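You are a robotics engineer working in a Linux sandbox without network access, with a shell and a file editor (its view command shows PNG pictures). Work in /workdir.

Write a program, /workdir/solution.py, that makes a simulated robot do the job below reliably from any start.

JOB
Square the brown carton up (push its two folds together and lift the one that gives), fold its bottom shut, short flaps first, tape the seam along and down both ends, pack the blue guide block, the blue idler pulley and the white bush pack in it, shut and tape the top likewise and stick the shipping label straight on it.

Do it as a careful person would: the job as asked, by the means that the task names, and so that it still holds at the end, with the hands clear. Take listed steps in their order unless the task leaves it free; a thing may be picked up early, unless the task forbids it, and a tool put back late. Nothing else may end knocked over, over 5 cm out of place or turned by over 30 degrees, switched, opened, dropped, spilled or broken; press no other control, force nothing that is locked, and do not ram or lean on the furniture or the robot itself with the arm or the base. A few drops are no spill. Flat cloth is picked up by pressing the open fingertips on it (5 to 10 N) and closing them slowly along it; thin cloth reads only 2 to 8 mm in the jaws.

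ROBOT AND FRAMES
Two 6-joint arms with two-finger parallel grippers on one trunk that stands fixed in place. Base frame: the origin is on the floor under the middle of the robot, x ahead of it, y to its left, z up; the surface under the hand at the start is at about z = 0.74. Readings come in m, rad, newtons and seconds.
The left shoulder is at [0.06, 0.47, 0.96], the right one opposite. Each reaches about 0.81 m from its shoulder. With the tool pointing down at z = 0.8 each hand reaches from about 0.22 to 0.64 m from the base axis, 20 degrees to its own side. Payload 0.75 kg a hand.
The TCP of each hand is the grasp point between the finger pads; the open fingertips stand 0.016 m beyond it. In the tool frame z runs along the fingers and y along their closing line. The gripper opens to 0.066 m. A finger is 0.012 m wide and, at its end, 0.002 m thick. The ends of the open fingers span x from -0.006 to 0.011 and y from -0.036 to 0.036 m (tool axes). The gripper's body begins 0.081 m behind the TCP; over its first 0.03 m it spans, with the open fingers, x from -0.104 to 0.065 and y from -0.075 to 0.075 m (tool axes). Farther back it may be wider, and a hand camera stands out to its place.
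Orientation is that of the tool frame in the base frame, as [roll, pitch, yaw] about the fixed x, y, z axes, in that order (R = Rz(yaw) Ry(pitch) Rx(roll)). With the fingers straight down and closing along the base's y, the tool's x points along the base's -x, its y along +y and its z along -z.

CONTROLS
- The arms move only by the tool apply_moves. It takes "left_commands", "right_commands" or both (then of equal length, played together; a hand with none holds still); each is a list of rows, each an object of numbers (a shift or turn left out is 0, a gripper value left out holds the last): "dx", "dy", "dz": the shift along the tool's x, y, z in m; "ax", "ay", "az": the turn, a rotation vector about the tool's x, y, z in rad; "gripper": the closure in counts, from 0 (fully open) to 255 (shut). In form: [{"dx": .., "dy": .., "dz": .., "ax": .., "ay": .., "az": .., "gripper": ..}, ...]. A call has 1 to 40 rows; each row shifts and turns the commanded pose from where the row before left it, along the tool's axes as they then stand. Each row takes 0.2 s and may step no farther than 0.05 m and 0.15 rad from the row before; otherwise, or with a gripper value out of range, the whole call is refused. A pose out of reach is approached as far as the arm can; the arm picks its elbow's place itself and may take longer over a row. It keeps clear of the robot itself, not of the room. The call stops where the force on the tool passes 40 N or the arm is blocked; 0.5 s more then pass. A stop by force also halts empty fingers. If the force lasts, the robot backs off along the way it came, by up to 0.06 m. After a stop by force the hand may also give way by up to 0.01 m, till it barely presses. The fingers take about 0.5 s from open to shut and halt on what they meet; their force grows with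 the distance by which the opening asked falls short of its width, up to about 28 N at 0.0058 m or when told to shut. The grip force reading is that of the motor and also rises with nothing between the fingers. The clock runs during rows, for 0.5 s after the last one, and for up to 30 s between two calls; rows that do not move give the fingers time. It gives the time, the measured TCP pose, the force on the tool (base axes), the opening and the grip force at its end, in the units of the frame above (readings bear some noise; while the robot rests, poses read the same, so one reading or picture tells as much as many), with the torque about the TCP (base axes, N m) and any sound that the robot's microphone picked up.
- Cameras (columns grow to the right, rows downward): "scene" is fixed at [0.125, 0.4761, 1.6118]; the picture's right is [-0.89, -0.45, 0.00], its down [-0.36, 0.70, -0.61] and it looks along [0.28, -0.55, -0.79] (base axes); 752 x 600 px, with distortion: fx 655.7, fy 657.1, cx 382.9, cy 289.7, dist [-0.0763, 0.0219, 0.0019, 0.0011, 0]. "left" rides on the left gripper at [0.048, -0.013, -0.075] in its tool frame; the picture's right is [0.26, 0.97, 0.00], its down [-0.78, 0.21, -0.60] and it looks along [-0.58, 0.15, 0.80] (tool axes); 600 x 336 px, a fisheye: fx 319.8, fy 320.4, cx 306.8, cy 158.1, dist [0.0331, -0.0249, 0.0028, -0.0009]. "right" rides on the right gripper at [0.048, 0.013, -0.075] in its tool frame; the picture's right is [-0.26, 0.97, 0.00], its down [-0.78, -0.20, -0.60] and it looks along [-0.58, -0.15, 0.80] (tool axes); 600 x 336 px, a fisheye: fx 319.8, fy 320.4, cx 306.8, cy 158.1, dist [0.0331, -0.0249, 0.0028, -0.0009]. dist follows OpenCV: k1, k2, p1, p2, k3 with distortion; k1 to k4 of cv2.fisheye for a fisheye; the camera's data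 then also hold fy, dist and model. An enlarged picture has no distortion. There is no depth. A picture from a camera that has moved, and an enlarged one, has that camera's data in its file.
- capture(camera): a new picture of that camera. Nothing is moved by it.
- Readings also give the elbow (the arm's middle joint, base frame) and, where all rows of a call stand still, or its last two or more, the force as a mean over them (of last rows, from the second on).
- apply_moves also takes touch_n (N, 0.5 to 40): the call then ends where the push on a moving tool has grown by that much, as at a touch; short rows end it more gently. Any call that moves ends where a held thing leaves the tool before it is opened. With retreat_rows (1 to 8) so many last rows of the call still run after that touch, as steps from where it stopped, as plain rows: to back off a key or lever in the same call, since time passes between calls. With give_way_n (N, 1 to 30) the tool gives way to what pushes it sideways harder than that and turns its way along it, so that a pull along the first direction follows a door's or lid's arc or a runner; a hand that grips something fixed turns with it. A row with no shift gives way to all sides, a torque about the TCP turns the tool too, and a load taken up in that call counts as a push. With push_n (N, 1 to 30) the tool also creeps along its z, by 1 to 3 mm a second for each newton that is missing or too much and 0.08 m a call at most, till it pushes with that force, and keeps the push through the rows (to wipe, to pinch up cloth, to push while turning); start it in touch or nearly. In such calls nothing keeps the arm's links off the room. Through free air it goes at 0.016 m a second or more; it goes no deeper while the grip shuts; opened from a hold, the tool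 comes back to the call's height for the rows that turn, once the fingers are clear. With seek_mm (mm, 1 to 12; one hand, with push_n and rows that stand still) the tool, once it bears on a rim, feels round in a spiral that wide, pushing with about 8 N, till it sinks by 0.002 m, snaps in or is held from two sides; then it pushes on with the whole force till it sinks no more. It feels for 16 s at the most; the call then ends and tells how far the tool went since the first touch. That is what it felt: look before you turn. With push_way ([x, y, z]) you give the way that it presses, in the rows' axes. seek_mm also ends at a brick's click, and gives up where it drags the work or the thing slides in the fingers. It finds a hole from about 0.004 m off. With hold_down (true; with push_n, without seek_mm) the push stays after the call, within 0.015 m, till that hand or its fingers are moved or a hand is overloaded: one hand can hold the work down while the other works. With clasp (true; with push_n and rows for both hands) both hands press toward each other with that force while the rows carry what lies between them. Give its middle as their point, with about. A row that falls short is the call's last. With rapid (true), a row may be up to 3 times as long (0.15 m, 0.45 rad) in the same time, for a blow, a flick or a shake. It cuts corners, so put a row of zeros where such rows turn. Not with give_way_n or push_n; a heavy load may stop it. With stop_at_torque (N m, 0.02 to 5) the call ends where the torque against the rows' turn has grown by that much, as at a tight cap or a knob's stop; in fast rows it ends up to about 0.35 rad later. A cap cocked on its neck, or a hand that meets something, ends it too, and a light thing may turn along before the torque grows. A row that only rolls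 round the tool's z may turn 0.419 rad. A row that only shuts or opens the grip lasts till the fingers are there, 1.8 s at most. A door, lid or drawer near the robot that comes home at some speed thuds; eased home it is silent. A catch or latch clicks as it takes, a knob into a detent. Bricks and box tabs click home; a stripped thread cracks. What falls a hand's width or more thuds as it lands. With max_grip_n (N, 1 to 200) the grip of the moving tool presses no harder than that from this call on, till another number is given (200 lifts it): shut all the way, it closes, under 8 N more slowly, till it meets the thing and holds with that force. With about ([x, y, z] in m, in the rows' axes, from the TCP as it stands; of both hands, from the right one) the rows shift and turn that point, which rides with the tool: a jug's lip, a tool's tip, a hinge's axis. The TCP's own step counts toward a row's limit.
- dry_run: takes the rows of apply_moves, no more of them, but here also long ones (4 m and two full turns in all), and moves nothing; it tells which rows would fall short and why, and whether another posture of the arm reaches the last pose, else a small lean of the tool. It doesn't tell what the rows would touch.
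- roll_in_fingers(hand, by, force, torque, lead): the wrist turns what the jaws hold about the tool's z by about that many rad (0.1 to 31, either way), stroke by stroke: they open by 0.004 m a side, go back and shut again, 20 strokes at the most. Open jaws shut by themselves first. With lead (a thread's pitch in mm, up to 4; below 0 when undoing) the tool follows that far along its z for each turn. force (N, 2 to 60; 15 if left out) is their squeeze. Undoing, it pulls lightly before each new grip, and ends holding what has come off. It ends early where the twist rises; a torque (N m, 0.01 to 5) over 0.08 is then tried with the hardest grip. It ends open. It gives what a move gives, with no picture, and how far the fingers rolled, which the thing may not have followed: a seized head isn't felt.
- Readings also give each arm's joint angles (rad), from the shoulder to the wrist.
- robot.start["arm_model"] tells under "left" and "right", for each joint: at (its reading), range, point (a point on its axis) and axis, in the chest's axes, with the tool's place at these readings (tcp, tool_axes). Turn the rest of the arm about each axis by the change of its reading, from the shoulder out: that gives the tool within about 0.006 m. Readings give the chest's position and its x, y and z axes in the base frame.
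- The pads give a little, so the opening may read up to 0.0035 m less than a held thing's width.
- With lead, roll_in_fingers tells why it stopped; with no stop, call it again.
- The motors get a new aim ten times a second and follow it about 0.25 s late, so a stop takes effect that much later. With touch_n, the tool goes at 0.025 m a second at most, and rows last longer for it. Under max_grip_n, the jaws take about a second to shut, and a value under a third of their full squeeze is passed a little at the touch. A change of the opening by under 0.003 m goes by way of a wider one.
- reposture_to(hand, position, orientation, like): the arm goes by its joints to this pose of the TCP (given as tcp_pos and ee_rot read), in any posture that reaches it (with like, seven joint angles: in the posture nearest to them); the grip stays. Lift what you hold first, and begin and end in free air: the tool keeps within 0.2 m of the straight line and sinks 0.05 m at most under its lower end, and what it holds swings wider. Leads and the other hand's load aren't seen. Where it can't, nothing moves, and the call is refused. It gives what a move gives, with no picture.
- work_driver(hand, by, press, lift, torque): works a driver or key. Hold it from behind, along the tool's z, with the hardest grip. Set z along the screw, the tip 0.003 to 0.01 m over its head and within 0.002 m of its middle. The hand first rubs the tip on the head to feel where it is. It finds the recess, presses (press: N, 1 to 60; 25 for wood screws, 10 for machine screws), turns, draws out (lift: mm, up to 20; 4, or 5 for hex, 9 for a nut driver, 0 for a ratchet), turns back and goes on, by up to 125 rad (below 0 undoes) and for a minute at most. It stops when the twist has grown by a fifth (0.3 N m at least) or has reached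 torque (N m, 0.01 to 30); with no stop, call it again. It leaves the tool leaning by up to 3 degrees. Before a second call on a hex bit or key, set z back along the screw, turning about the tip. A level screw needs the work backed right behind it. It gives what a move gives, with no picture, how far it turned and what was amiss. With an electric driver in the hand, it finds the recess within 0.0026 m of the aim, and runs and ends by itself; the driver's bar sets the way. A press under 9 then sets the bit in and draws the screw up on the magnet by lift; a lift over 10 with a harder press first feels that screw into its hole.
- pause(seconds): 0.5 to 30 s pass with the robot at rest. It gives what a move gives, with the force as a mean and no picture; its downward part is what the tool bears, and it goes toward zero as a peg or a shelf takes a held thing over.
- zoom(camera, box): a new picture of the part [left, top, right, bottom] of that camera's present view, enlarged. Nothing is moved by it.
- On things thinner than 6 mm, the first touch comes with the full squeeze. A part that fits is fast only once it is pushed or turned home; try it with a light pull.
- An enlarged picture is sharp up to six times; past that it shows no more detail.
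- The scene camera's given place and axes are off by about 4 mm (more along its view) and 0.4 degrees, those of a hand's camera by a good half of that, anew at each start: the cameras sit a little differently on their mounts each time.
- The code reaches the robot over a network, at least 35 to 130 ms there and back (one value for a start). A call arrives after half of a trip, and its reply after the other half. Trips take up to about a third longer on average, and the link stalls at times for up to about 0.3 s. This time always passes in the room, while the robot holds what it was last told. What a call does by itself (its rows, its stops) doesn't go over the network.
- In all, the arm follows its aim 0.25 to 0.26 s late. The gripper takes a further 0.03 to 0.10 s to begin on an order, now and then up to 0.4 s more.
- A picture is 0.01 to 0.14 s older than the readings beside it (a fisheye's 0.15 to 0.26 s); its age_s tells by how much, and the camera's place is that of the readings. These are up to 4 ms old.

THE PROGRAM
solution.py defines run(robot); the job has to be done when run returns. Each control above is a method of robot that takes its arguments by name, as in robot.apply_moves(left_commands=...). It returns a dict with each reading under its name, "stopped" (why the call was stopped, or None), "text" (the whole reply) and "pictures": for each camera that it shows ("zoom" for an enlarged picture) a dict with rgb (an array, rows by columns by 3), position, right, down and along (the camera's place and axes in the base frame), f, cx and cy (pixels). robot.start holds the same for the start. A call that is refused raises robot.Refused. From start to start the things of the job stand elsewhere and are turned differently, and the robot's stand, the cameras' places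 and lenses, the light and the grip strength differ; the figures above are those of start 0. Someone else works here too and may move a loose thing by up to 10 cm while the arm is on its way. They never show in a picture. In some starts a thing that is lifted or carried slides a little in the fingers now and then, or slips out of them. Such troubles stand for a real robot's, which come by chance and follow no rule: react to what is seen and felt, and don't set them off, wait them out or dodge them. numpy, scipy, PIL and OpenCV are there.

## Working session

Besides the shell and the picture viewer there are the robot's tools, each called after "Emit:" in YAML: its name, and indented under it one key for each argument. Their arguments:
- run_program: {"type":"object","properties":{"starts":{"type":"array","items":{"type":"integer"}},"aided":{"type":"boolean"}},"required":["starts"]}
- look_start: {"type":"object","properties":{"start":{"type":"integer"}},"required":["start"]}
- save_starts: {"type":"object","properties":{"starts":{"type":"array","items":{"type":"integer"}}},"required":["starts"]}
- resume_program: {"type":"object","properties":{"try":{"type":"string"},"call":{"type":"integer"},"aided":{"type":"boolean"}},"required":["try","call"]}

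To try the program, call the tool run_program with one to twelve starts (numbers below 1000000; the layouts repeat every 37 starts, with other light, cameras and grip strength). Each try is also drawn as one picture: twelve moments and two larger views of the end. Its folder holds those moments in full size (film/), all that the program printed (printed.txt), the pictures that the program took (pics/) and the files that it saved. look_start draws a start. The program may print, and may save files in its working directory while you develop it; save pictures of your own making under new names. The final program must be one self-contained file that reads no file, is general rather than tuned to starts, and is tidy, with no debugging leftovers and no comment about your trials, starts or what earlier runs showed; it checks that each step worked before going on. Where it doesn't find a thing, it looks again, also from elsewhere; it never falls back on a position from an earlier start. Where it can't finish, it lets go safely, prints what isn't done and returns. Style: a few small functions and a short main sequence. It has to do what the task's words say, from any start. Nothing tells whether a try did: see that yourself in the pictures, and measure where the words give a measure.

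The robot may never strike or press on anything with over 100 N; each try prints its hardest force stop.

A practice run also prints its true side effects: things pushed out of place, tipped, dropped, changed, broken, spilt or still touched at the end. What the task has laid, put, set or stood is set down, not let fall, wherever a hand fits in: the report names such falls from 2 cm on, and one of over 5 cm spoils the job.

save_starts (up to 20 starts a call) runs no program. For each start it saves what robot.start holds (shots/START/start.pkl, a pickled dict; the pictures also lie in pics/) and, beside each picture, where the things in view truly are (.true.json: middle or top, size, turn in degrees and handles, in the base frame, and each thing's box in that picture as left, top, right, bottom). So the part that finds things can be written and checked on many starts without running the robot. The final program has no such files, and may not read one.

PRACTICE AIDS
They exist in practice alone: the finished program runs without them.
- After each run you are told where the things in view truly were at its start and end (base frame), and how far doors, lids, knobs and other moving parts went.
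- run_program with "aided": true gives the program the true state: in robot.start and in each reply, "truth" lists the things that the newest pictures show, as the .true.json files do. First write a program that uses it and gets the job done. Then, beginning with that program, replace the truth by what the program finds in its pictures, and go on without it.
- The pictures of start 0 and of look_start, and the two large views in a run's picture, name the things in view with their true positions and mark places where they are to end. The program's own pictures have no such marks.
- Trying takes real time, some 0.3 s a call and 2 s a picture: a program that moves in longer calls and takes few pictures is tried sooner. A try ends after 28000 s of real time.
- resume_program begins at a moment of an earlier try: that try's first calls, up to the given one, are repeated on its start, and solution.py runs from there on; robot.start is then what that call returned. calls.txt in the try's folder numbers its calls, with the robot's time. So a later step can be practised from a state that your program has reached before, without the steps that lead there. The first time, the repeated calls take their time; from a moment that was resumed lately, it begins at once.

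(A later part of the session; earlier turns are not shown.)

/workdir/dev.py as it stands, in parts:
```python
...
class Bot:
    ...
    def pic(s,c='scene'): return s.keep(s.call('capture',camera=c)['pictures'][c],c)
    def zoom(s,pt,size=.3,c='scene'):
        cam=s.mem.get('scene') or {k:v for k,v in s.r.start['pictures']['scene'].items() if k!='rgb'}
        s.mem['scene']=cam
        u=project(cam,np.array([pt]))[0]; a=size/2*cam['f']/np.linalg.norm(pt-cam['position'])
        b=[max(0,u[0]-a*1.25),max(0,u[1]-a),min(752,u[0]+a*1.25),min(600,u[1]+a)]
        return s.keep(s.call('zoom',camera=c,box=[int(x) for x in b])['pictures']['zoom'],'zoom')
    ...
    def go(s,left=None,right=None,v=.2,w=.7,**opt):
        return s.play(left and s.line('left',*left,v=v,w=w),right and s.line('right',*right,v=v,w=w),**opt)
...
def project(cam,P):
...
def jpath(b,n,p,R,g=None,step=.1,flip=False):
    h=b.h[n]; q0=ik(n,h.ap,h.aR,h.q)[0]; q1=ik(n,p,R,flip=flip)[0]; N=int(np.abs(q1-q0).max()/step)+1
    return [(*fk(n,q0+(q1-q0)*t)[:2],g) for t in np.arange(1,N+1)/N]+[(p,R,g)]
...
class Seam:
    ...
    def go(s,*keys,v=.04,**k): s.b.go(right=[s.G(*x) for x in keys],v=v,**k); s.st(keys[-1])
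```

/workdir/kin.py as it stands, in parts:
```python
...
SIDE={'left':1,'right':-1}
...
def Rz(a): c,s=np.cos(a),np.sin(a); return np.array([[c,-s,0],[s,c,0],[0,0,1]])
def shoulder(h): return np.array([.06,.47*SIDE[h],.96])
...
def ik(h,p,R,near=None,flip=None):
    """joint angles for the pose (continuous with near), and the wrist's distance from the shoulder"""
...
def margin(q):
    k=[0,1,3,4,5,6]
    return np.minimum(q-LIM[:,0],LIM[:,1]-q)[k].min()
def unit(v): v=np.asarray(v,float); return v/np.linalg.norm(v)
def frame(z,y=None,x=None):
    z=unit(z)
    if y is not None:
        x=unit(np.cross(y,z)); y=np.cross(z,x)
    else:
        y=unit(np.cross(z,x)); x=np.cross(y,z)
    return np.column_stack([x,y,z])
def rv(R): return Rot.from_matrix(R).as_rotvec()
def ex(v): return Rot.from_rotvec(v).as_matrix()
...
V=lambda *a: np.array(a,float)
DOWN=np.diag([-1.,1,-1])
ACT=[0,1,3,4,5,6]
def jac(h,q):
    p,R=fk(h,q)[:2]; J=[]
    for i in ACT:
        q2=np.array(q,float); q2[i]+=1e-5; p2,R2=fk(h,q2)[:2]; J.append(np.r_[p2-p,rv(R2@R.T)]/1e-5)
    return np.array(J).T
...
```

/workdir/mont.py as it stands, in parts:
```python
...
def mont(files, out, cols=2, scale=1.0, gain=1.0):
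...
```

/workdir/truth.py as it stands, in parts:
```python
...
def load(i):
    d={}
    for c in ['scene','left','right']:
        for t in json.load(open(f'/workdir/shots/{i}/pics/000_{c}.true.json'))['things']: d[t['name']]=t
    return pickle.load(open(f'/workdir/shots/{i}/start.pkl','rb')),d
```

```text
truly, at the start (base frame, m): brown carton middle [0.457, -0.167, 0.742], turned -99.0 degrees; blue guide block middle [0.442, 0.02, 0.754], turned -86.0 degrees; brown carton inside top [0.413, -0.161, 0.829], turned -99.0 degrees; blue idler pulley middle [0.422, 0.248, 0.753], turned 8.0 degrees; white bush pack middle [0.354, 0.153, 0.755], turned -24.0 degrees; shipping label middle [0.583, 0.036, 0.815], turned -98.0 degrees; brown carton left bottom flap middle [0.373, -0.119, 0.749], turned to 0.0 degrees (shut 90.0, open 0.0); brown carton front bottom flap middle [0.364, -0.153, 0.742], turned to 0.0 degrees (shut 90.0, open 0.0); brown carton back bottom flap middle [0.338, -0.321, 0.752], turned to 0.0 degrees (shut 90.0, open 0.0); brown carton left wall middle [0.462, -0.133, 0.749], turned to 2.0 degrees (shut 90.0, open 0.0); brown carton right bottom flap middle [0.337, -0.356, 0.745], turned to -0.0 degrees (shut 90.0, open 0.0); brown carton back wall middle [0.431, -0.335, 0.752], turned to 178.0 degrees (shut 90.0, open 0.0); brown carton right wall middle [0.426, -0.37, 0.745], turned to 2.0 degrees (shut 90.0, open 0.0); brown carton left top flap middle [0.551, -0.146, 0.749], turned to 0.0 degrees (shut 90.0, open 0.0); label feeder middle [0.609, 0.032, 0.777], turned -98.0 degrees; brown carton front top flap middle [0.55, -0.182, 0.742], turned to 0.0 degrees (shut 90.0, open 0.0)
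truly, at the end (base frame, m): brown carton middle [0.457, -0.167, 0.742], turned -99.0 degrees; blue guide block middle [0.442, 0.02, 0.754], turned -86.0 degrees; brown carton inside top [0.413, -0.161, 0.829], turned -99.0 degrees; blue idler pulley middle [0.422, 0.248, 0.753], turned 8.0 degrees; white bush pack middle [0.354, 0.153, 0.755], turned -24.0 degrees; shipping label middle [0.583, 0.036, 0.815], turned -98.0 degrees; brown carton back top flap middle [0.524, -0.349, 0.752], turned to 0.0 degrees (shut 90.0, open 0.0); brown carton right top flap middle [0.515, -0.384, 0.745], turned to -0.0 degrees (shut 90.0, open 0.0); brown carton back wall middle [0.431, -0.335, 0.752], turned to 178.0 degrees (shut 90.0, open 0.0); brown carton right wall middle [0.426, -0.37, 0.745], turned to 2.0 degrees (shut 90.0, open 0.0); brown carton front top flap middle [0.55, -0.182, 0.742], turned to 0.0 degrees (shut 90.0, open 0.0); red tape gun middle [0.546, -0.542, 0.769], turned 27.0 degrees; brown carton back bottom flap middle [0.338, -0.321, 0.752], turned to 0.0 degrees (shut 90.0, open 0.0); brown carton left top flap middle [0.551, -0.146, 0.749], turned to 0.0 degrees (shut 90.0, open 0.0); brown carton right bottom flap middle [0.337, -0.356, 0.745], turned to -0.0 degrees (shut 90.0, open 0.0); brown carton left wall middle [0.462, -0.133, 0.749], turned to 2.0 degrees (shut 90.0, open 0.0)
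truly, parts that move: brown carton left bottom flap turns from 90 (shut) to 0 (open) degrees: 0 at the start, 0 to 0 on the way, 0 at the end; brown carton front bottom flap turns from 90 (shut) to 0 (open) degrees: 0 at the start, 0 to 0 on the way, 0 at the end; brown carton back bottom flap turns from 90 (shut) to 0 (open) degrees: 0 at the start, 0 to 0 on the way, 0 at the end; brown carton left wall turns from 90 (shut) to 0 (open) degrees: 2 at the start, 2 to 2 on the way, 2 at the end; brown carton right bottom flap turns from 90 (shut) to 0 (open) degrees: -0 at the start, -0 to -0 on the way, -0 at the end; brown carton back wall turns from 90 (shut) to 0 (open) degrees: 178 at the start, 178 to 178 on the way, 178 at the end; brown carton right wall turns from 90 (shut) to 0 (open) degrees: 2 at the start, 2 to 2 on the way, 2 at the end; brown carton left top flap turns from 90 (shut) to 0 (open) degrees: 0 at the start, 0 to 0 on the way, 0 at the end

start 10: the program ran to its end; ended at 21 s after 9 calls; force stops 0; side effects: none; picture: runs/048_start10/film.png
truly, at the start (base frame, m): brown carton middle [0.463, -0.055, 0.742], turned -71.0 degrees; blue guide block middle [0.474, 0.188, 0.754], turned -166.0 degrees; brown carton inside top [0.421, -0.07, 0.828], turned -71.0 degrees; blue idler pulley middle [0.444, 0.338, 0.753], turned -171.0 degrees; white bush pack middle [0.34, 0.189, 0.755], turned 127.0 degrees; shipping label middle [0.634, 0.123, 0.815], turned -105.0 degrees; brown carton left bottom flap middle [0.367, -0.051, 0.749], turned to 0.0 degrees (shut 90.0, open 0.0); brown carton front bottom flap middle [0.374, -0.086, 0.742], turned to 0.0 degrees (shut 90.0, open 0.0); brown carton left wall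 middle [0.452, -0.022, 0.749], turned to 2.0 degrees (shut 90.0, open 0.0); brown carton back bottom flap middle [0.429, -0.246, 0.752], turned to 0.0 degrees (shut 90.0, open 0.0); brown carton left top flap middle [0.537, 0.007, 0.749], turned to 0.0 degrees (shut 90.0, open 0.0); brown carton right bottom flap middle [0.444, -0.278, 0.745], turned to -0.0 degrees (shut 90.0, open 0.0); brown carton front top flap middle [0.552, -0.025, 0.742], turned to 0.0 degrees (shut 90.0, open 0.0); brown carton back wall middle [0.518, -0.216, 0.752], turned to 178.0 degrees (shut 90.0, open 0.0); brown carton right wall middle [0.529, -0.25, 0.745], turned to 2.0 degrees (shut 90.0, open 0.0); label feeder middle [0.659, 0.116, 0.777], turned -105.0 degrees
truly, at the end (base frame, m): brown carton middle [0.463, -0.055, 0.742], turned -71.0 degrees; blue guide block middle [0.474, 0.188, 0.754], turned -166.0 degrees; brown carton inside top [0.421, -0.07, 0.828], turned -71.0 degrees; blue idler pulley middle [0.444, 0.338, 0.753], turned -171.0 degrees; white bush pack middle [0.34, 0.189, 0.755], turned 127.0 degrees; shipping label middle [0.634, 0.123, 0.815], turned -105.0 degrees; brown carton right wall middle [0.529, -0.25, 0.745], turned to 2.0 degrees (shut 90.0, open 0.0); brown carton back wall middle [0.518, -0.216, 0.752], turned to 178.0 degrees (shut 90.0, open 0.0); brown carton right bottom flap middle [0.444, -0.278, 0.745], turned to -0.0 degrees (shut 90.0, open 0.0); red tape gun middle [0.589, -0.458, 0.769], turned -7.0 degrees; brown carton back bottom flap middle [0.429, -0.246, 0.752], turned to 0.0 degrees (shut 90.0, open 0.0); brown carton right top flap middle [0.614, -0.221, 0.745], turned to -0.0 degrees (shut 90.0, open 0.0); brown carton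 back top flap middle [0.607, -0.186, 0.752], turned to 0.0 degrees (shut 90.0, open 0.0); brown carton front bottom flap middle [0.374, -0.086, 0.742], turned to 0.0 degrees (shut 90.0, open 0.0); brown carton front top flap middle [0.552, -0.025, 0.742], turned to 0.0 degrees (shut 90.0, open 0.0); brown carton left wall middle [0.452, -0.022, 0.749], turned to 2.0 degrees (shut 90.0, open 0.0)
truly, parts that move: brown carton left bottom flap turns from 90 (shut) to 0 (open) degrees: 0 at the start, 0 to 0 on the way, 0 at the end; brown carton front bottom flap turns from 90 (shut) to 0 (open) degrees: 0 at the start, 0 to 0 on the way, 0 at the end; brown carton left wall turns from 90 (shut) to 0 (open) degrees: 2 at the start, 2 to 2 on the way, 2 at the end; brown carton back bottom flap turns from 90 (shut) to 0 (open) degrees: 0 at the start, 0 to 0 on the way, 0 at the end; brown carton left top flap turns from 90 (shut) to 0 (open) degrees: 0 at the start, 0 to 0 on the way, 0 at the end; brown carton right bottom flap turns from 90 (shut) to 0 (open) degrees: -0 at the start, -0 to -0 on the way, -0 at the end; brown carton front top flap turns from 90 (shut) to 0 (open) degrees: 0 at the start, 0 to 0 on the way, 0 at the end; brown carton back wall turns from 90 (shut) to 0 (open) degrees: 178 at the start, 178 to 178 on the way, 178 at the end

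start 11: the program ran to its end; ended at 20 s after 9 calls; force stops 0; side effects: none; picture: runs/048_start11/film.png
truly, at the start (base frame, m): brown carton middle [0.42, -0.165, 0.742], turned -90.0 degrees; blue guide block middle [0.381, 0.054, 0.754], turned 40.0 degrees; brown carton inside top [0.375, -0.165, 0.828], turned -90.0 degrees; blue idler pulley middle [0.453, 0.199, 0.753], turned 148.0 degrees; white bush pack middle [0.311, 0.226, 0.755], turned 125.0 degrees; shipping label middle [0.535, 0.07, 0.815], turned -90.0 degrees; brown carton front bottom flap middle [0.326, -0.165, 0.742], turned to 0.0 degrees (shut 90.0, open 0.0); brown carton left bottom flap middle [0.33, -0.13, 0.749], turned to 0.0 degrees (shut 90.0, open 0.0); brown carton left wall middle [0.42, -0.13, 0.749], turned to 2.0 degrees (shut 90.0, open 0.0); brown carton back bottom flap middle [0.326, -0.335, 0.752], turned to 0.0 degrees (shut 90.0, open 0.0); brown carton back wall middle [0.42, -0.335, 0.752], turned to 178.0 degrees (shut 90.0, open 0.0); brown carton left top flap middle [0.51, -0.13, 0.749], turned to 0.0 degrees (shut 90.0, open 0.0); brown carton front top flap middle [0.514, -0.165, 0.742], turned to 0.0 degrees (shut 90.0, open 0.0); brown carton right bottom flap middle [0.33, -0.37, 0.745], turned to -0.0 degrees (shut 90.0, open 0.0); brown carton right wall middle [0.42, -0.37, 0.745], turned to 2.0 degrees (shut 90.0, open 0.0); brown carton back top flap middle [0.514, -0.335, 0.752], turned to 0.0 degrees (shut 90.0, open 0.0)
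truly, at the end (base frame, m): brown carton middle [0.42, -0.165, 0.742], turned -90.0 degrees; blue guide block middle [0.381, 0.054, 0.754], turned 40.0 degrees; brown carton inside top [0.375, -0.165, 0.828], turned -90.0 degrees; blue idler pulley middle [0.453, 0.199, 0.753], turned 148.0 degrees; white bush pack middle [0.311, 0.226, 0.755], turned 125.0 degrees; shipping label middle [0.535, 0.07, 0.815], turned -90.0 degrees; brown carton back top flap middle [0.514, -0.335, 0.752], turned to 0.0 degrees (shut 90.0, open 0.0); brown carton right top flap middle [0.51, -0.37, 0.745], turned to -0.0 degrees (shut 90.0, open 0.0); brown carton back wall middle [0.42, -0.335, 0.752], turned to 178.0 degrees (shut 90.0, open 0.0); brown carton right wall middle [0.42, -0.37, 0.745], turned to 2.0 degrees (shut 90.0, open 0.0); brown carton front top flap middle [0.514, -0.165, 0.742], turned to 0.0 degrees (shut 90.0, open 0.0); brown carton back bottom flap middle [0.326, -0.335, 0.752], turned to 0.0 degrees (shut 90.0, open 0.0); brown carton right bottom flap middle [0.33, -0.37, 0.745], turned to -0.0 degrees (shut 90.0, open 0.0); brown carton left top flap middle [0.51, -0.13, 0.749], turned to 0.0 degrees (shut 90.0, open 0.0); leaflet middle [0.829, -0.27, 0.873], turned -90.0 degrees; red tape gun middle [0.434, -0.586, 0.769], turned 10.0 degrees
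truly, parts that move: brown carton front bottom flap turns from 90 (shut) to 0 (open) degrees: 0 at the start, 0 to 0 on the way, 0 at the end; brown carton left bottom flap turns from 90 (shut) to 0 (open) degrees: 0 at the start, 0 to 0 on the way, 0 at the end; brown carton left wall turns from 90 (shut) to 0 (open) degrees: 2 at the start, 2 to 2 on the way, 2 at the end; brown carton back bottom flap turns from 90 (shut) to 0 (open) degrees: 0 at the start, 0 to 0 on the way, 0 at the end; brown carton back wall turns from 90 (shut) to 0 (open) degrees: 178 at the start, 178 to 178 on the way, 178 at the end; brown carton left top flap turns from 90 (shut) to 0 (open) degrees: 0 at the start, 0 to 0 on the way, 0 at the end; brown carton front top flap turns from 90 (shut) to 0 (open) degrees: 0 at the start, 0 to 0 on the way, 0 at the end; brown carton right bottom flap turns from 90 (shut) to 0 (open) degrees: -0 at the start, -0 to -0 on the way, -0 at the end
```

```bash
cd /workdir; ls -l --time-style=full-iso runs/048_start*/printed.txt runs/048_start*/state.pkl | awk '{print $7,$9}' | sort | head -30; cat > tmp/sag.py <<'E'
import sys; sys.path.insert(0,'/workdir')
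from dev import *
A=[]
for i in range(12):
    st=pickle.load(open(f'runs/048_start{i}/state.pkl','rb')); rows=[]
    for n in sorted(st):
        if n<4: continue
        for h in SIDE:
            p,R,q,F,t,o=st[n]['meas'][h]; ap,aR,g=st[n]['hands'][h]; p0,R0,_=st[n-1]['hands'][h]
            qc=ik(h,ap,aR,q)[0]; qb=ik(h,ap+(p0-ap)*.1,aR@ex(rv(aR.T@R0)*.1),q)[0]; q=ik(h,p,R,q)[0]
            rows.append(np.r_[(q-qc)[ACT],(qc-qb)[ACT],q[ACT],p-ap,np.hypot(*(p-shoulder(h))[:2])])
    r=np.array(rows); A.append(r)
    print(i,[(np.linalg.lstsq(np.c_[np.sign(r[:,6+j]),np.ones(len(r))],r[:,j],rcond=None)[0]*1000).round().astype(int).tolist() for j in range(6)])
r=np.vstack(A)
for j in range(6):
    M=np.c_[np.clip(r[:,6+j]/.01,-1,1),np.ones(len(r)),r[:,21]-.5]; c=np.linalg.lstsq(M,r[:,j],rcond=None)[0]; print(j,(c*1000).round(),'sd',(r[:,j].std()*1000).round(),'->',((r[:,j]-M@c).std()*1000).round())
print(r[:,18:21].mean(0),r[:,18:21].std(0))
E
python3 tmp/sag.py
```

```text
04:46:16.006037286 runs/048_start8/printed.txt
04:46:17.383458871 runs/048_start2/printed.txt
04:46:17.426014620 runs/048_start5/printed.txt
04:46:18.999458799 runs/048_start10/printed.txt
04:46:30.089219920 runs/048_start8/state.pkl
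04:46:31.361782763 runs/048_start2/state.pkl
04:46:32.064215088 runs/048_start5/state.pkl
04:46:34.527458101 runs/048_start10/state.pkl
04:46:37.592776934 runs/048_start11/printed.txt
04:46:39.239933646 runs/048_start4/printed.txt
04:46:39.258030720 runs/048_start7/printed.txt
04:46:40.746074473 runs/048_start6/printed.txt
04:46:49.321320378 runs/048_start11/state.pkl
04:46:51.185260864 runs/048_start7/state.pkl
04:46:51.668365013 runs/048_start4/state.pkl
04:46:52.436588647 runs/048_start6/state.pkl
04:46:55.300316206 runs/048_start3/printed.txt
04:46:56.723457105 runs/048_start9/printed.txt
04:46:57.753739791 runs/048_start0/printed.txt
04:46:59.226808354 runs/048_start1/printed.txt
04:47:07.329044750 runs/048_start3/state.pkl
04:47:08.628331230 runs/048_start9/state.pkl
04:47:10.543610427 runs/048_start0/state.pkl
04:47:11.383223624 runs/048_start1/state.pkl
0 [[2, -6], [-7, 4], [-4, 9], [-3, 15], [-4, -4], [-5, -7]]
1 [[1, -7], [-11, 7], [-6, 8], [-2, 17], [-1, -4], [-5, -10]]
2 [[-2, -7], [-11, 7], [-6, 6], [-4, 17], [-4, -1], [-3, -7]]
3 [[1, -7], [-11, 3], [-10, 8], [0, 16], [-2, -3], [-5, -8]]
4 [[0, -6], [-11, 5], [-7, 8], [-2, 18], [-3, -1], [-4, -10]]
5 [[-1, -5], [-10, 4], [-8, 10], [-5, 15], [-5, -3], [-6, -7]]
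6 [[1, -7], [-9, 3], [-5, 12], [-2, 17], [-4, -2], [-4, -8]]
7 [[1, -5], [-11, 4], [-7, 11], [-1, 16], [0, -5], [-2, -8]]
8 [[1, -6], [-11, 7], [-7, 7], [-2, 17], [-4, -1], [-3, -9]]
9 [[1, -7], [-11, 7], [-8, 6], [0, 15], [-2, -2], [-3, -7]]
10 [[1, -8], [-10, 8], [-4, 7], [-3, 18], [-3, -2], [-5, -13]]
11 [[1, -6], [-12, 4], [-7, 9], [-2, 16], [-5, 1], [-4, -7]]
0 [ 0. -6. 15.] sd 4.0 -> 4.0
1 [-13.   8.  20.] sd 11.0 -> 5.0
2 [ -7.   8. -13.] sd 8.0 -> 7.0
3 [-3. 16. -9.] sd 6.0 -> 6.0
4 [-4. -1. 23.] sd 6.0 -> 5.0
5 [-3. -7. 31.] sd 7.0 -> 5.0
[-0.002  0.    -0.005] [0.003 0.002 0.004]
```

```bash
cd /workdir && cat > tmp/k2.py <<'E'
import sys; sys.path.insert(0,'/workdir')
from dev import *
seen=set(); rows=[]
for f in sorted(glob.glob('runs/*/state.pkl')):
    if f[5:8] in ('024','025','037','038','039'): continue
    st=pickle.load(open(f,'rb'))
    for n in sorted(st):
        if 'meas' not in st[n]: continue
        for h in SIDE:
            p,R,q,F,t,o=st[n]['meas'][h]; ap,aR,g=st[n]['hands'][h]
            key=(h,tuple(ap.round(5)),tuple(aR.round(4).ravel()),tuple(p.round(3)))
            if key in seen or np.allclose(ap,p): continue
            seen.add(key)
            q=ik(h,p,R,q)[0]; qc=ik(h,ap,aR,q)[0]
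            if np.abs(q-qc).max()>.2 or abs(q[5])<.4: continue
            rows.append(np.r_[(q-qc)[ACT],jac(h,q).T@np.r_[F,t]])
r=np.array(rows); print(len(r))
for j in range(6):
    x,y=r[:,6+j],r[:,j]; w=np.ones(len(r),bool)
    for it in range(4):
        c=np.polyfit(x[w],y[w],1); e=y-np.polyval(c,x); w=np.abs(e)<2.5*e[w].std()
    print(j,'K',round(1/c[0]),'off',round(c[1]*1000),'res',round(e[w].std()*1000,1),'tau range',np.percentile(x,[1,99]).round(2),'corr',np.corrcoef(x[w],y[w])[0,1].round(2))
st=pickle.load(open('runs/047_start14/state.pkl','rb'))
for n in list(range(136,197,3)):
    p,R,q,F,t,o=st[n]['meas']['right']; ap,aR,g=st[n]['hands']['right']; q=ik('right',p,R,q)[0]; qc=ik('right',ap,aR,q)[0]
    print(n,((q-qc)[ACT]*1000).round(),(jac('right',q).T@np.r_[F,t]).round(2),F.round(),round(o*1000,1))
E
python3 tmp/k2.py
```

```text
817
0 K 76 off -2 res 6.6 tau range [-7.04  1.64] corr 0.96
1 K 261 off 3 res 11.3 tau range [-10.83   3.21] corr 0.69
2 K 178 off 3 res 8.5 tau range [-6.37  3.31] corr 0.76
3 K 107 off 4 res 14.3 tau range [-2.11  1.35] corr 0.36
4 K 400 off 3 res 7.3 tau range [-2.55  2.79] corr 0.32
5 K 10 off -3 res 9.2 tau range [-0.59  0.49] corr 0.84
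136 [ -7. -12.  36.  -4.   2. -15.] [ 0.9   2.26  2.69 -1.12  1.29 -0.09] [-6.  0. -6.] 21.7
139 [-6. 36.  2.  1. 10. -7.] [-0.98  2.61  0.44 -0.62 -1.08 -0.11] [ 6. -0. -4.] 21.7
142 [-19.  31.  22.   3.  -2. -33.] [-1.15  3.38  1.55 -1.19 -0.81 -0.22] [ 3. -1. -7.] 21.7
145 [-19.  33.  21.   5.  -1. -34.] [-0.66  3.58  1.84 -1.23 -0.6  -0.23] [ 2. -0. -7.] 21.7
148 [-30.  25.   8.   4.   4. -36.] [-2.08  2.21 -0.1  -0.83 -1.37 -0.25] [ 7. -2. -3.] 21.7
151 [ -9.  -4.  26.  11.   3. -16.] [ 0.53  2.77  3.02 -0.88  1.22  0.01] [-5. -0. -7.] 21.7
154 [-8. 22.  8.  8.  9. -5.] [-0.78  2.05  0.22 -0.22 -0.72  0.06] [ 6.  1. -2.] 21.7
157 [-11.   2.  -0.  18.   8.  20.] [-0.54 -1.12 -2.25  0.8  -0.98  0.31] [5. 1. 4.] 21.7
160 [-6. -5. 20.  3.  3.  1.] [ 0.19  1.77  2.78 -0.44  1.21  0.02] [-4. -2. -6.] 21.7
163 [-7.  8.  4. -5. 11. -5.] [ 1.36  2.33  2.65 -0.61  1.54 -0.02] [-6.  1. -7.] 21.7
166 [-1. 25. -6.  8. 16. -7.] [-0.03  1.8   0.18 -0.14 -0.45 -0.12] [ 4.  3. -1.] 21.7
169 [ 6. 21. -0.  2. 13. 18.] [ 0.42  2.1   0.62  0.48 -0.36  0.16] [ 2.  4. -3.] 21.7
172 [ -1. -10.   2. -20.   2. -38.] [-0.89 -2.35 -0.94 -0.93  0.53 -0.35] [ 0. -4.  4.] 21.7
175 [  3.  -9.  -0. -21.   4. -22.] [-0.22 -1.94 -1.11 -0.67  0.21 -0.23] [-0. -2.  4.] 21.7
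178 [ 3.  0.  1. 15.  5. 17.] [-0.15  1.52  1.12  0.92 -0.09  0.21] [ 0. -1. -4.] 21.7
181 [17. 26. -4. 12.  2. 26.] [ 1.54  1.85 -0.41  0.54 -1.58  0.3 ] [-1.  7. -3.] 21.7
184 [38. 11. -5. 22. -2. 57.] [ 3.11  1.59 -0.84  0.96 -2.09  0.7 ] [-4.  7. -4.] 22.6
187 [ 9. 26. 13. 10. -3. 44.] [ 0.41  3.23  1.52  1.39 -0.89  0.35] [-0.  2. -7.] 22.9
190 [ 32.   1. -12.  21.  -3.  46.] [ 1.64  0.51 -0.47  0.85 -1.03  0.6 ] [-3.  2. -2.] 22.9
193 [42. 16. -7. -3.  5. 41.] [ 3.11  0.42 -1.5   0.53 -1.84  0.33] [-4.  7. -0.] 22.6
196 [ 1. 20.  2. 11. -2. 10.] [ 0.95  2.22  0.32  0.62 -1.2   0.12] [-1.  5. -4.] 22.0
```

```bash
cd /workdir && python3 mont.py tmp/a.png 4 0.6 $(for i in 0 1 2 3 4 5 6 7 8 9 10 11; do echo runs/048_start$i/my/002_scene.png; done); cat mont.py
```

```text
import sys, cv2, numpy as np
def mont(files, out, cols=2, scale=1.0, gain=1.0):
    ims=[cv2.imread(f) if isinstance(f,str) else f for f in files]
    h=max(i.shape[0] for i in ims); w=max(i.shape[1] for i in ims)
    o=[]
    for f,i in zip(files,ims):
        a=np.zeros((h,w,3),np.uint8); a[:i.shape[0],:i.shape[1]]=i
        if gain!=1: a=(255*(a/255.)**(1/gain)).astype(np.uint8)
        a=cv2.resize(a,None,fx=scale,fy=scale,interpolation=cv2.INTER_AREA)
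        if isinstance(f,str): cv2.putText(a,f.split('/')[-1][:-4],(3,14),0,0.45,(0,255,255),1)
        o.append(a)
    while len(o)%cols: o.append(o[0]*0)
    cv2.imwrite(out,np.vstack([np.hstack(o[i:i+cols]) for i in range(0,len(o),cols)]))
if __name__=='__main__':
    mont(sys.argv[4:], sys.argv[1], int(sys.argv[2]), float(sys.argv[3]), 1.4)
```

View /workdir/tmp/a.png

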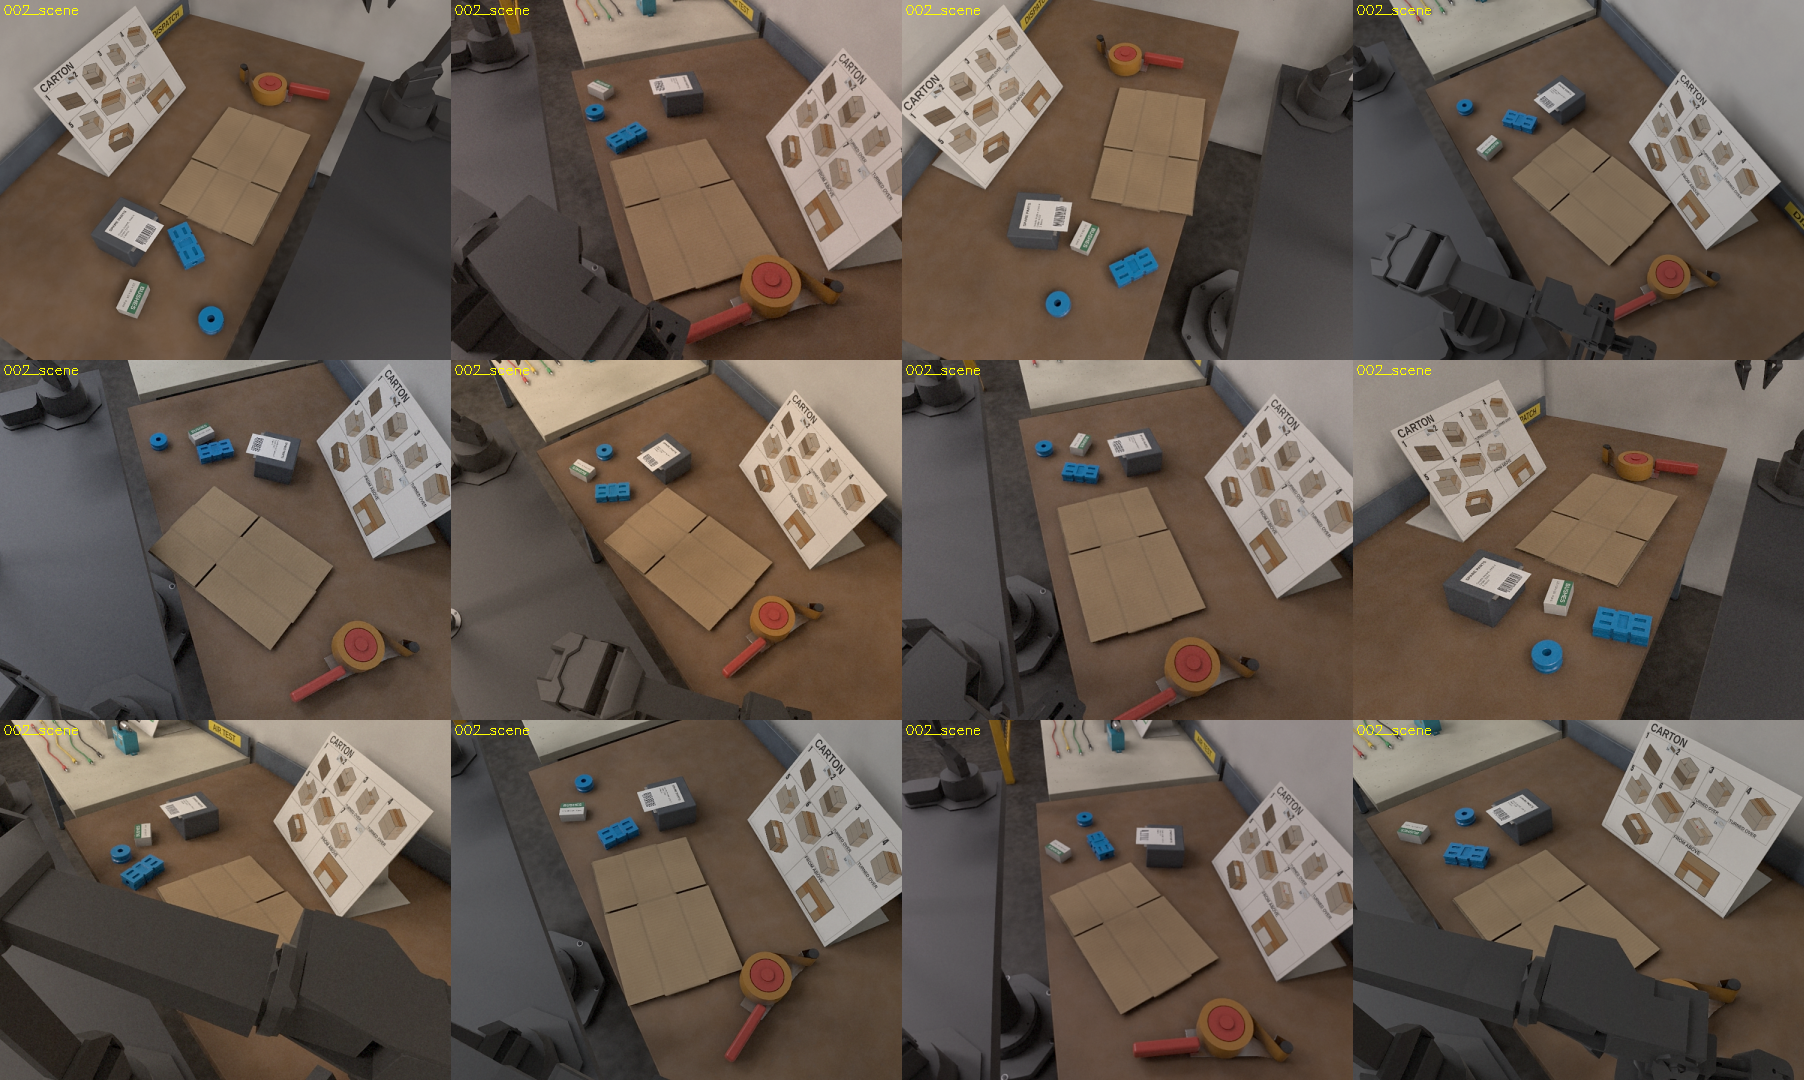

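```bash
cd /workdir && cat > solution.py <<'E'
import sys; sys.path.insert(0,'/workdir')
from dev import *
def run(robot):
    b=Bot(robot)
    C=robot.start['pictures']['scene']['position']; p=V(.42,.02,1.05); v=unit(p-C)
    z=unit(np.cross(Z,v)); z*=np.sign(z[0])
    b.go(left=[((.1,.75,1.03),Rz(1.4)@DOWN)])
    for R in (frame(z,y=v),frame(z,x=v)):
        if R[2,0]>0: R=R@Rz(np.pi)
        b.go(right=jpath(b,'right',p+z*.06,R,.052)); b.zoom(p,.22)
E
python3 - <<'E'
import sys; sys.path.insert(0,'/workdir')
from dev import *
C=V(.125,.476,1.61); p=V(.42,.02,1.05); v=unit(p-C); z=unit(np.cross(Z,v)); z*=np.sign(z[0])
for R in (frame(z,y=v),frame(z,x=v)):
    if R[2,0]>0: R=R@Rz(np.pi)
    print(ik('right',p+z*.06,R))
E
```

```text
(array([ 1.041,  0.561,  0.   ,  1.465, -2.289,  0.64 , -3.084]), np.float64(0.48827672075075507))
(array([ 1.041,  0.561,  0.   ,  1.465, -2.289,  0.64 ,  1.629]), np.float64(0.48827672075075507))
```

```bash
cd /workdir && sed -i 's/        if R\[2,0\]>0: R=R@Rz(np.pi)/        if abs(ik("right",p+z*.06,R)[0][6])>2.5: R=R@Rz(np.pi)/' solution.py && cat solution.py | tail -4
```

```text
    b.go(left=[((.1,.75,1.03),Rz(1.4)@DOWN)])
    for R in (frame(z,y=v),frame(z,x=v)):
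        if abs(ik("right",p+z*.06,R)[0][6])>2.5: R=R@Rz(np.pi)
        b.go(right=jpath(b,'right',p+z*.06,R,.052)); b.zoom(p,.22)
```

Emit:
run_program:
  starts: [0]
  aided: true

```text
start 0: the program ran to its end; ended at 14 s after 5 calls; force stops 0; side effects: none; picture: runs/049_start0/film.png
truly, at the start (base frame, m): brown carton middle [0.42, -0.065, 0.742], turned -90.0 degrees; blue guide block middle [0.428, 0.128, 0.754], turned 54.0 degrees; brown carton inside top [0.375, -0.065, 0.828], turned -90.0 degrees; blue idler pulley middle [0.288, 0.258, 0.753], turned -99.0 degrees; white bush pack middle [0.464, 0.295, 0.755], turned 99.0 degrees; shipping label middle [0.535, 0.17, 0.815], turned -90.0 degrees; brown carton front bottom flap middle [0.326, -0.065, 0.742], turned to 0.0 degrees (shut 90.0, open 0.0); brown carton left bottom flap middle [0.33, -0.03, 0.749], turned to 0.0 degrees (shut 90.0, open 0.0); brown carton back bottom flap middle [0.326, -0.235, 0.752], turned to 0.0 degrees (shut 90.0, open 0.0); label feeder middle [0.561, 0.17, 0.777], turned -90.0 degrees; brown carton left wall middle [0.42, -0.03, 0.749], turned to 2.0 degrees (shut 90.0, open 0.0); brown carton back wall middle [0.42, -0.235, 0.752], turned to 178.0 degrees (shut 90.0, open 0.0); brown carton front top flap middle [0.514, -0.065, 0.742], turned to 0.0 degrees (shut 90.0, open 0.0); brown carton left top flap middle [0.51, -0.03, 0.749], turned to 0.0 degrees (shut 90.0, open 0.0); brown carton back top flap middle [0.514, -0.235, 0.752], turned to 0.0 degrees (shut 90.0, open 0.0); red tape gun middle [0.434, -0.486, 0.769], turned 10.0 degrees
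truly, at the end (base frame, m): brown carton middle [0.42, -0.065, 0.742], turned -90.0 degrees; blue guide block middle [0.428, 0.128, 0.754], turned 54.0 degrees; brown carton inside top [0.375, -0.065, 0.828], turned -90.0 degrees; blue idler pulley middle [0.288, 0.258, 0.753], turned -99.0 degrees; white bush pack middle [0.464, 0.295, 0.755], turned 99.0 degrees; shipping label middle [0.535, 0.17, 0.815], turned -90.0 degrees; label feeder middle [0.561, 0.17, 0.777], turned -90.0 degrees; brown carton left wall middle [0.42, -0.03, 0.749], turned to 2.0 degrees (shut 90.0, open 0.0); brown carton left top flap middle [0.51, -0.03, 0.749], turned to 0.0 degrees (shut 90.0, open 0.0); brown carton left bottom flap middle [0.33, -0.03, 0.749], turned to 0.0 degrees (shut 90.0, open 0.0); brown carton front top flap middle [0.514, -0.065, 0.742], turned to 0.0 degrees (shut 90.0, open 0.0); brown carton front bottom flap middle [0.326, -0.065, 0.742], turned to 0.0 degrees (shut 90.0, open 0.0); brown carton back wall middle [0.42, -0.235, 0.752], turned to 178.0 degrees (shut 90.0, open 0.0); brown carton back top flap middle [0.514, -0.235, 0.752], turned to 0.0 degrees (shut 90.0, open 0.0)
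truly, parts that move: brown carton front bottom flap turns from 90 (shut) to 0 (open) degrees: 0 at the start, 0 to 0 on the way, 0 at the end; brown carton left bottom flap turns from 90 (shut) to 0 (open) degrees: 0 at the start, 0 to 0 on the way, 0 at the end; brown carton back bottom flap turns from 90 (shut) to 0 (open) degrees: 0 at the start, 0 to 0 on the way, 0 at the end; brown carton left wall turns from 90 (shut) to 0 (open) degrees: 2 at the start, 2 to 2 on the way, 2 at the end; brown carton back wall turns from 90 (shut) to 0 (open) degrees: 178 at the start, 178 to 178 on the way, 178 at the end; brown carton front top flap turns from 90 (shut) to 0 (open) degrees: 0 at the start, 0 to 0 on the way, 0 at the end; brown carton left top flap turns from 90 (shut) to 0 (open) degrees: 0 at the start, 0 to 0 on the way, 0 at the end; brown carton back top flap turns from 90 (shut) to 0 (open) degrees: 0 at the start, 0 to 0 on the way, 0 at the end
```

```bash
cd /workdir && python3 - <<'E'
import sys; sys.path.insert(0,'/workdir')
from dev import *
from mont import mont
ims=[]
for k,f in enumerate(sorted(glob.glob('runs/049_start0/my/*zoom.png'))):
    d=pickle.load(open(f[:-3]+'pkl','rb')); im=cv2.imread(f); im=(255*(im/255.)**.5).astype('u1'); p,R=d['meas']['right'][:2]
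    a=R[:,k]
    for u in np.arange(-.12,.121,.02):
        for z in np.arange(-.2,.021,.02):
            x=project(d['cam'],p+a*u+R[:,2]*z).astype(int); cv2.circle(im,tuple(x.tolist()),2,(0,0,255) if abs(u)<1e-6 or abs(z)<1e-6 or abs(z+.1)<1e-6 else (0,255,255),-1)
    x=project(d['cam'],p+a*.1).astype(int); cv2.putText(im,'+',tuple(x.tolist()),0,1,(0,255,0),2)
    ims.append(im); print(im.shape)
mont(ims,'tmp/a.png',2,1)
E
```

```text
(599, 752, 3)
(599, 752, 3)
```

View /workdir/tmp/a.png

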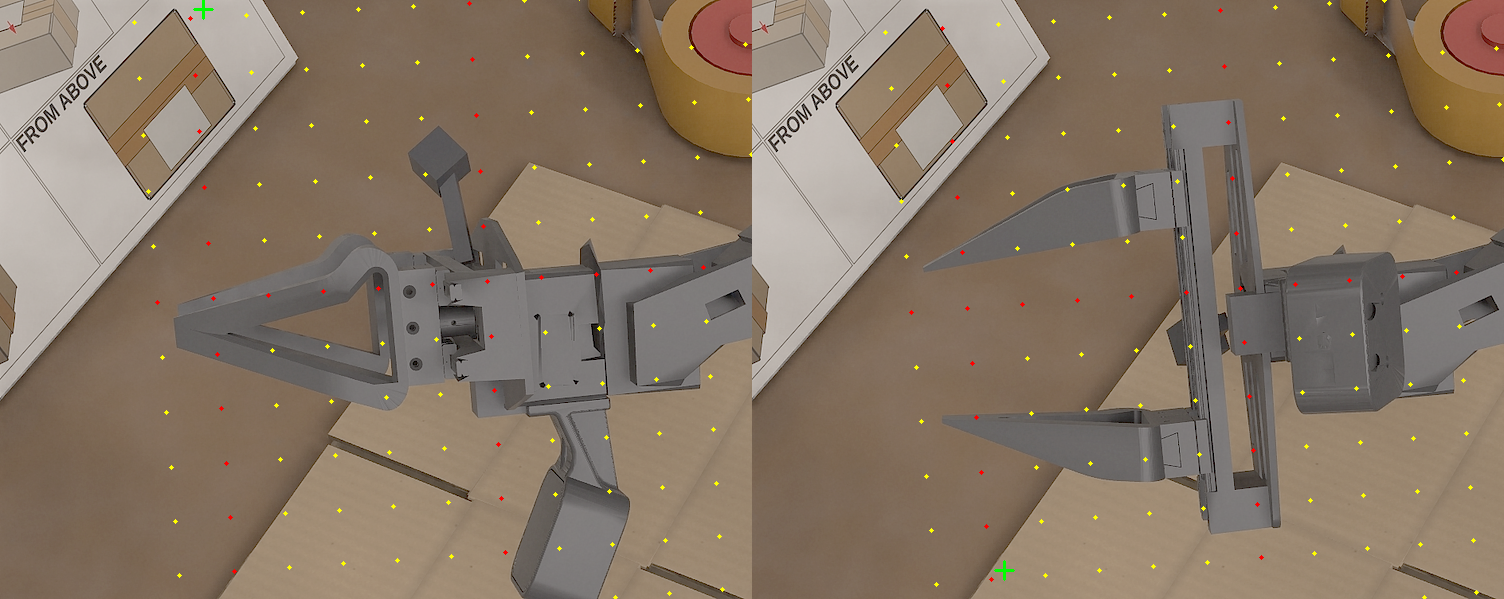

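```bash
cd /workdir
cat > solution.py <<'E'
import sys; sys.path.insert(0,'/workdir')
from dev import *
def run(robot):
    b=Bot(robot)
    PK={'left':(V(.1,.75,1.03),Rz(1.4)@DOWN),'right':(V(.05,-.75,1.03),Rz(-1.6)@DOWN)}
    b.go(**{n:jpath(b,n,*PK[n]) for n in SIDE}); b.pic()
    for k in ('blue guide block','shipping label','white bush pack'): b.zoom(V(*b.T[k]['centre']),.2)
    b.zoom(V(*b.T['brown carton']['centre']),.35)
    t=np.mean([b.T[k]['centre'] for k in ('blue guide block','shipping label','white bush pack','brown carton')],0)
    rng=np.random.default_rng(1)
    for n,s in SIDE.items():
        i=0
        while i<12:
            a=rng.uniform(-1.15,-.3)*s; r=rng.uniform(.3,.68); p=shoulder(n)+V(r*np.cos(a),r*np.sin(a),rng.uniform(0,.1))
            R=Rot.align_vectors([unit(t-p)],[V(-.72,.19*s,.66)])[0].as_matrix(); R=ex(unit(t-p)*rng.uniform(-3.2,3.2))@R
            q,d=ik(n,p,R)
            if margin(q)<.2 or d>.58 or q[5]<.3 or abs(q[4])>1.6 or min(x[0][2] for x in jpath(b,n,p,R))<.93 or p[0]>.58: continue
            b.go(**{n:jpath(b,n,p,R,step=.13)}); b.pic(n); i+=1
        b.go(**{n:jpath(b,n,*PK[n])})
E
python3 mock.py 049_start0 1
```

```text
mock ok
```

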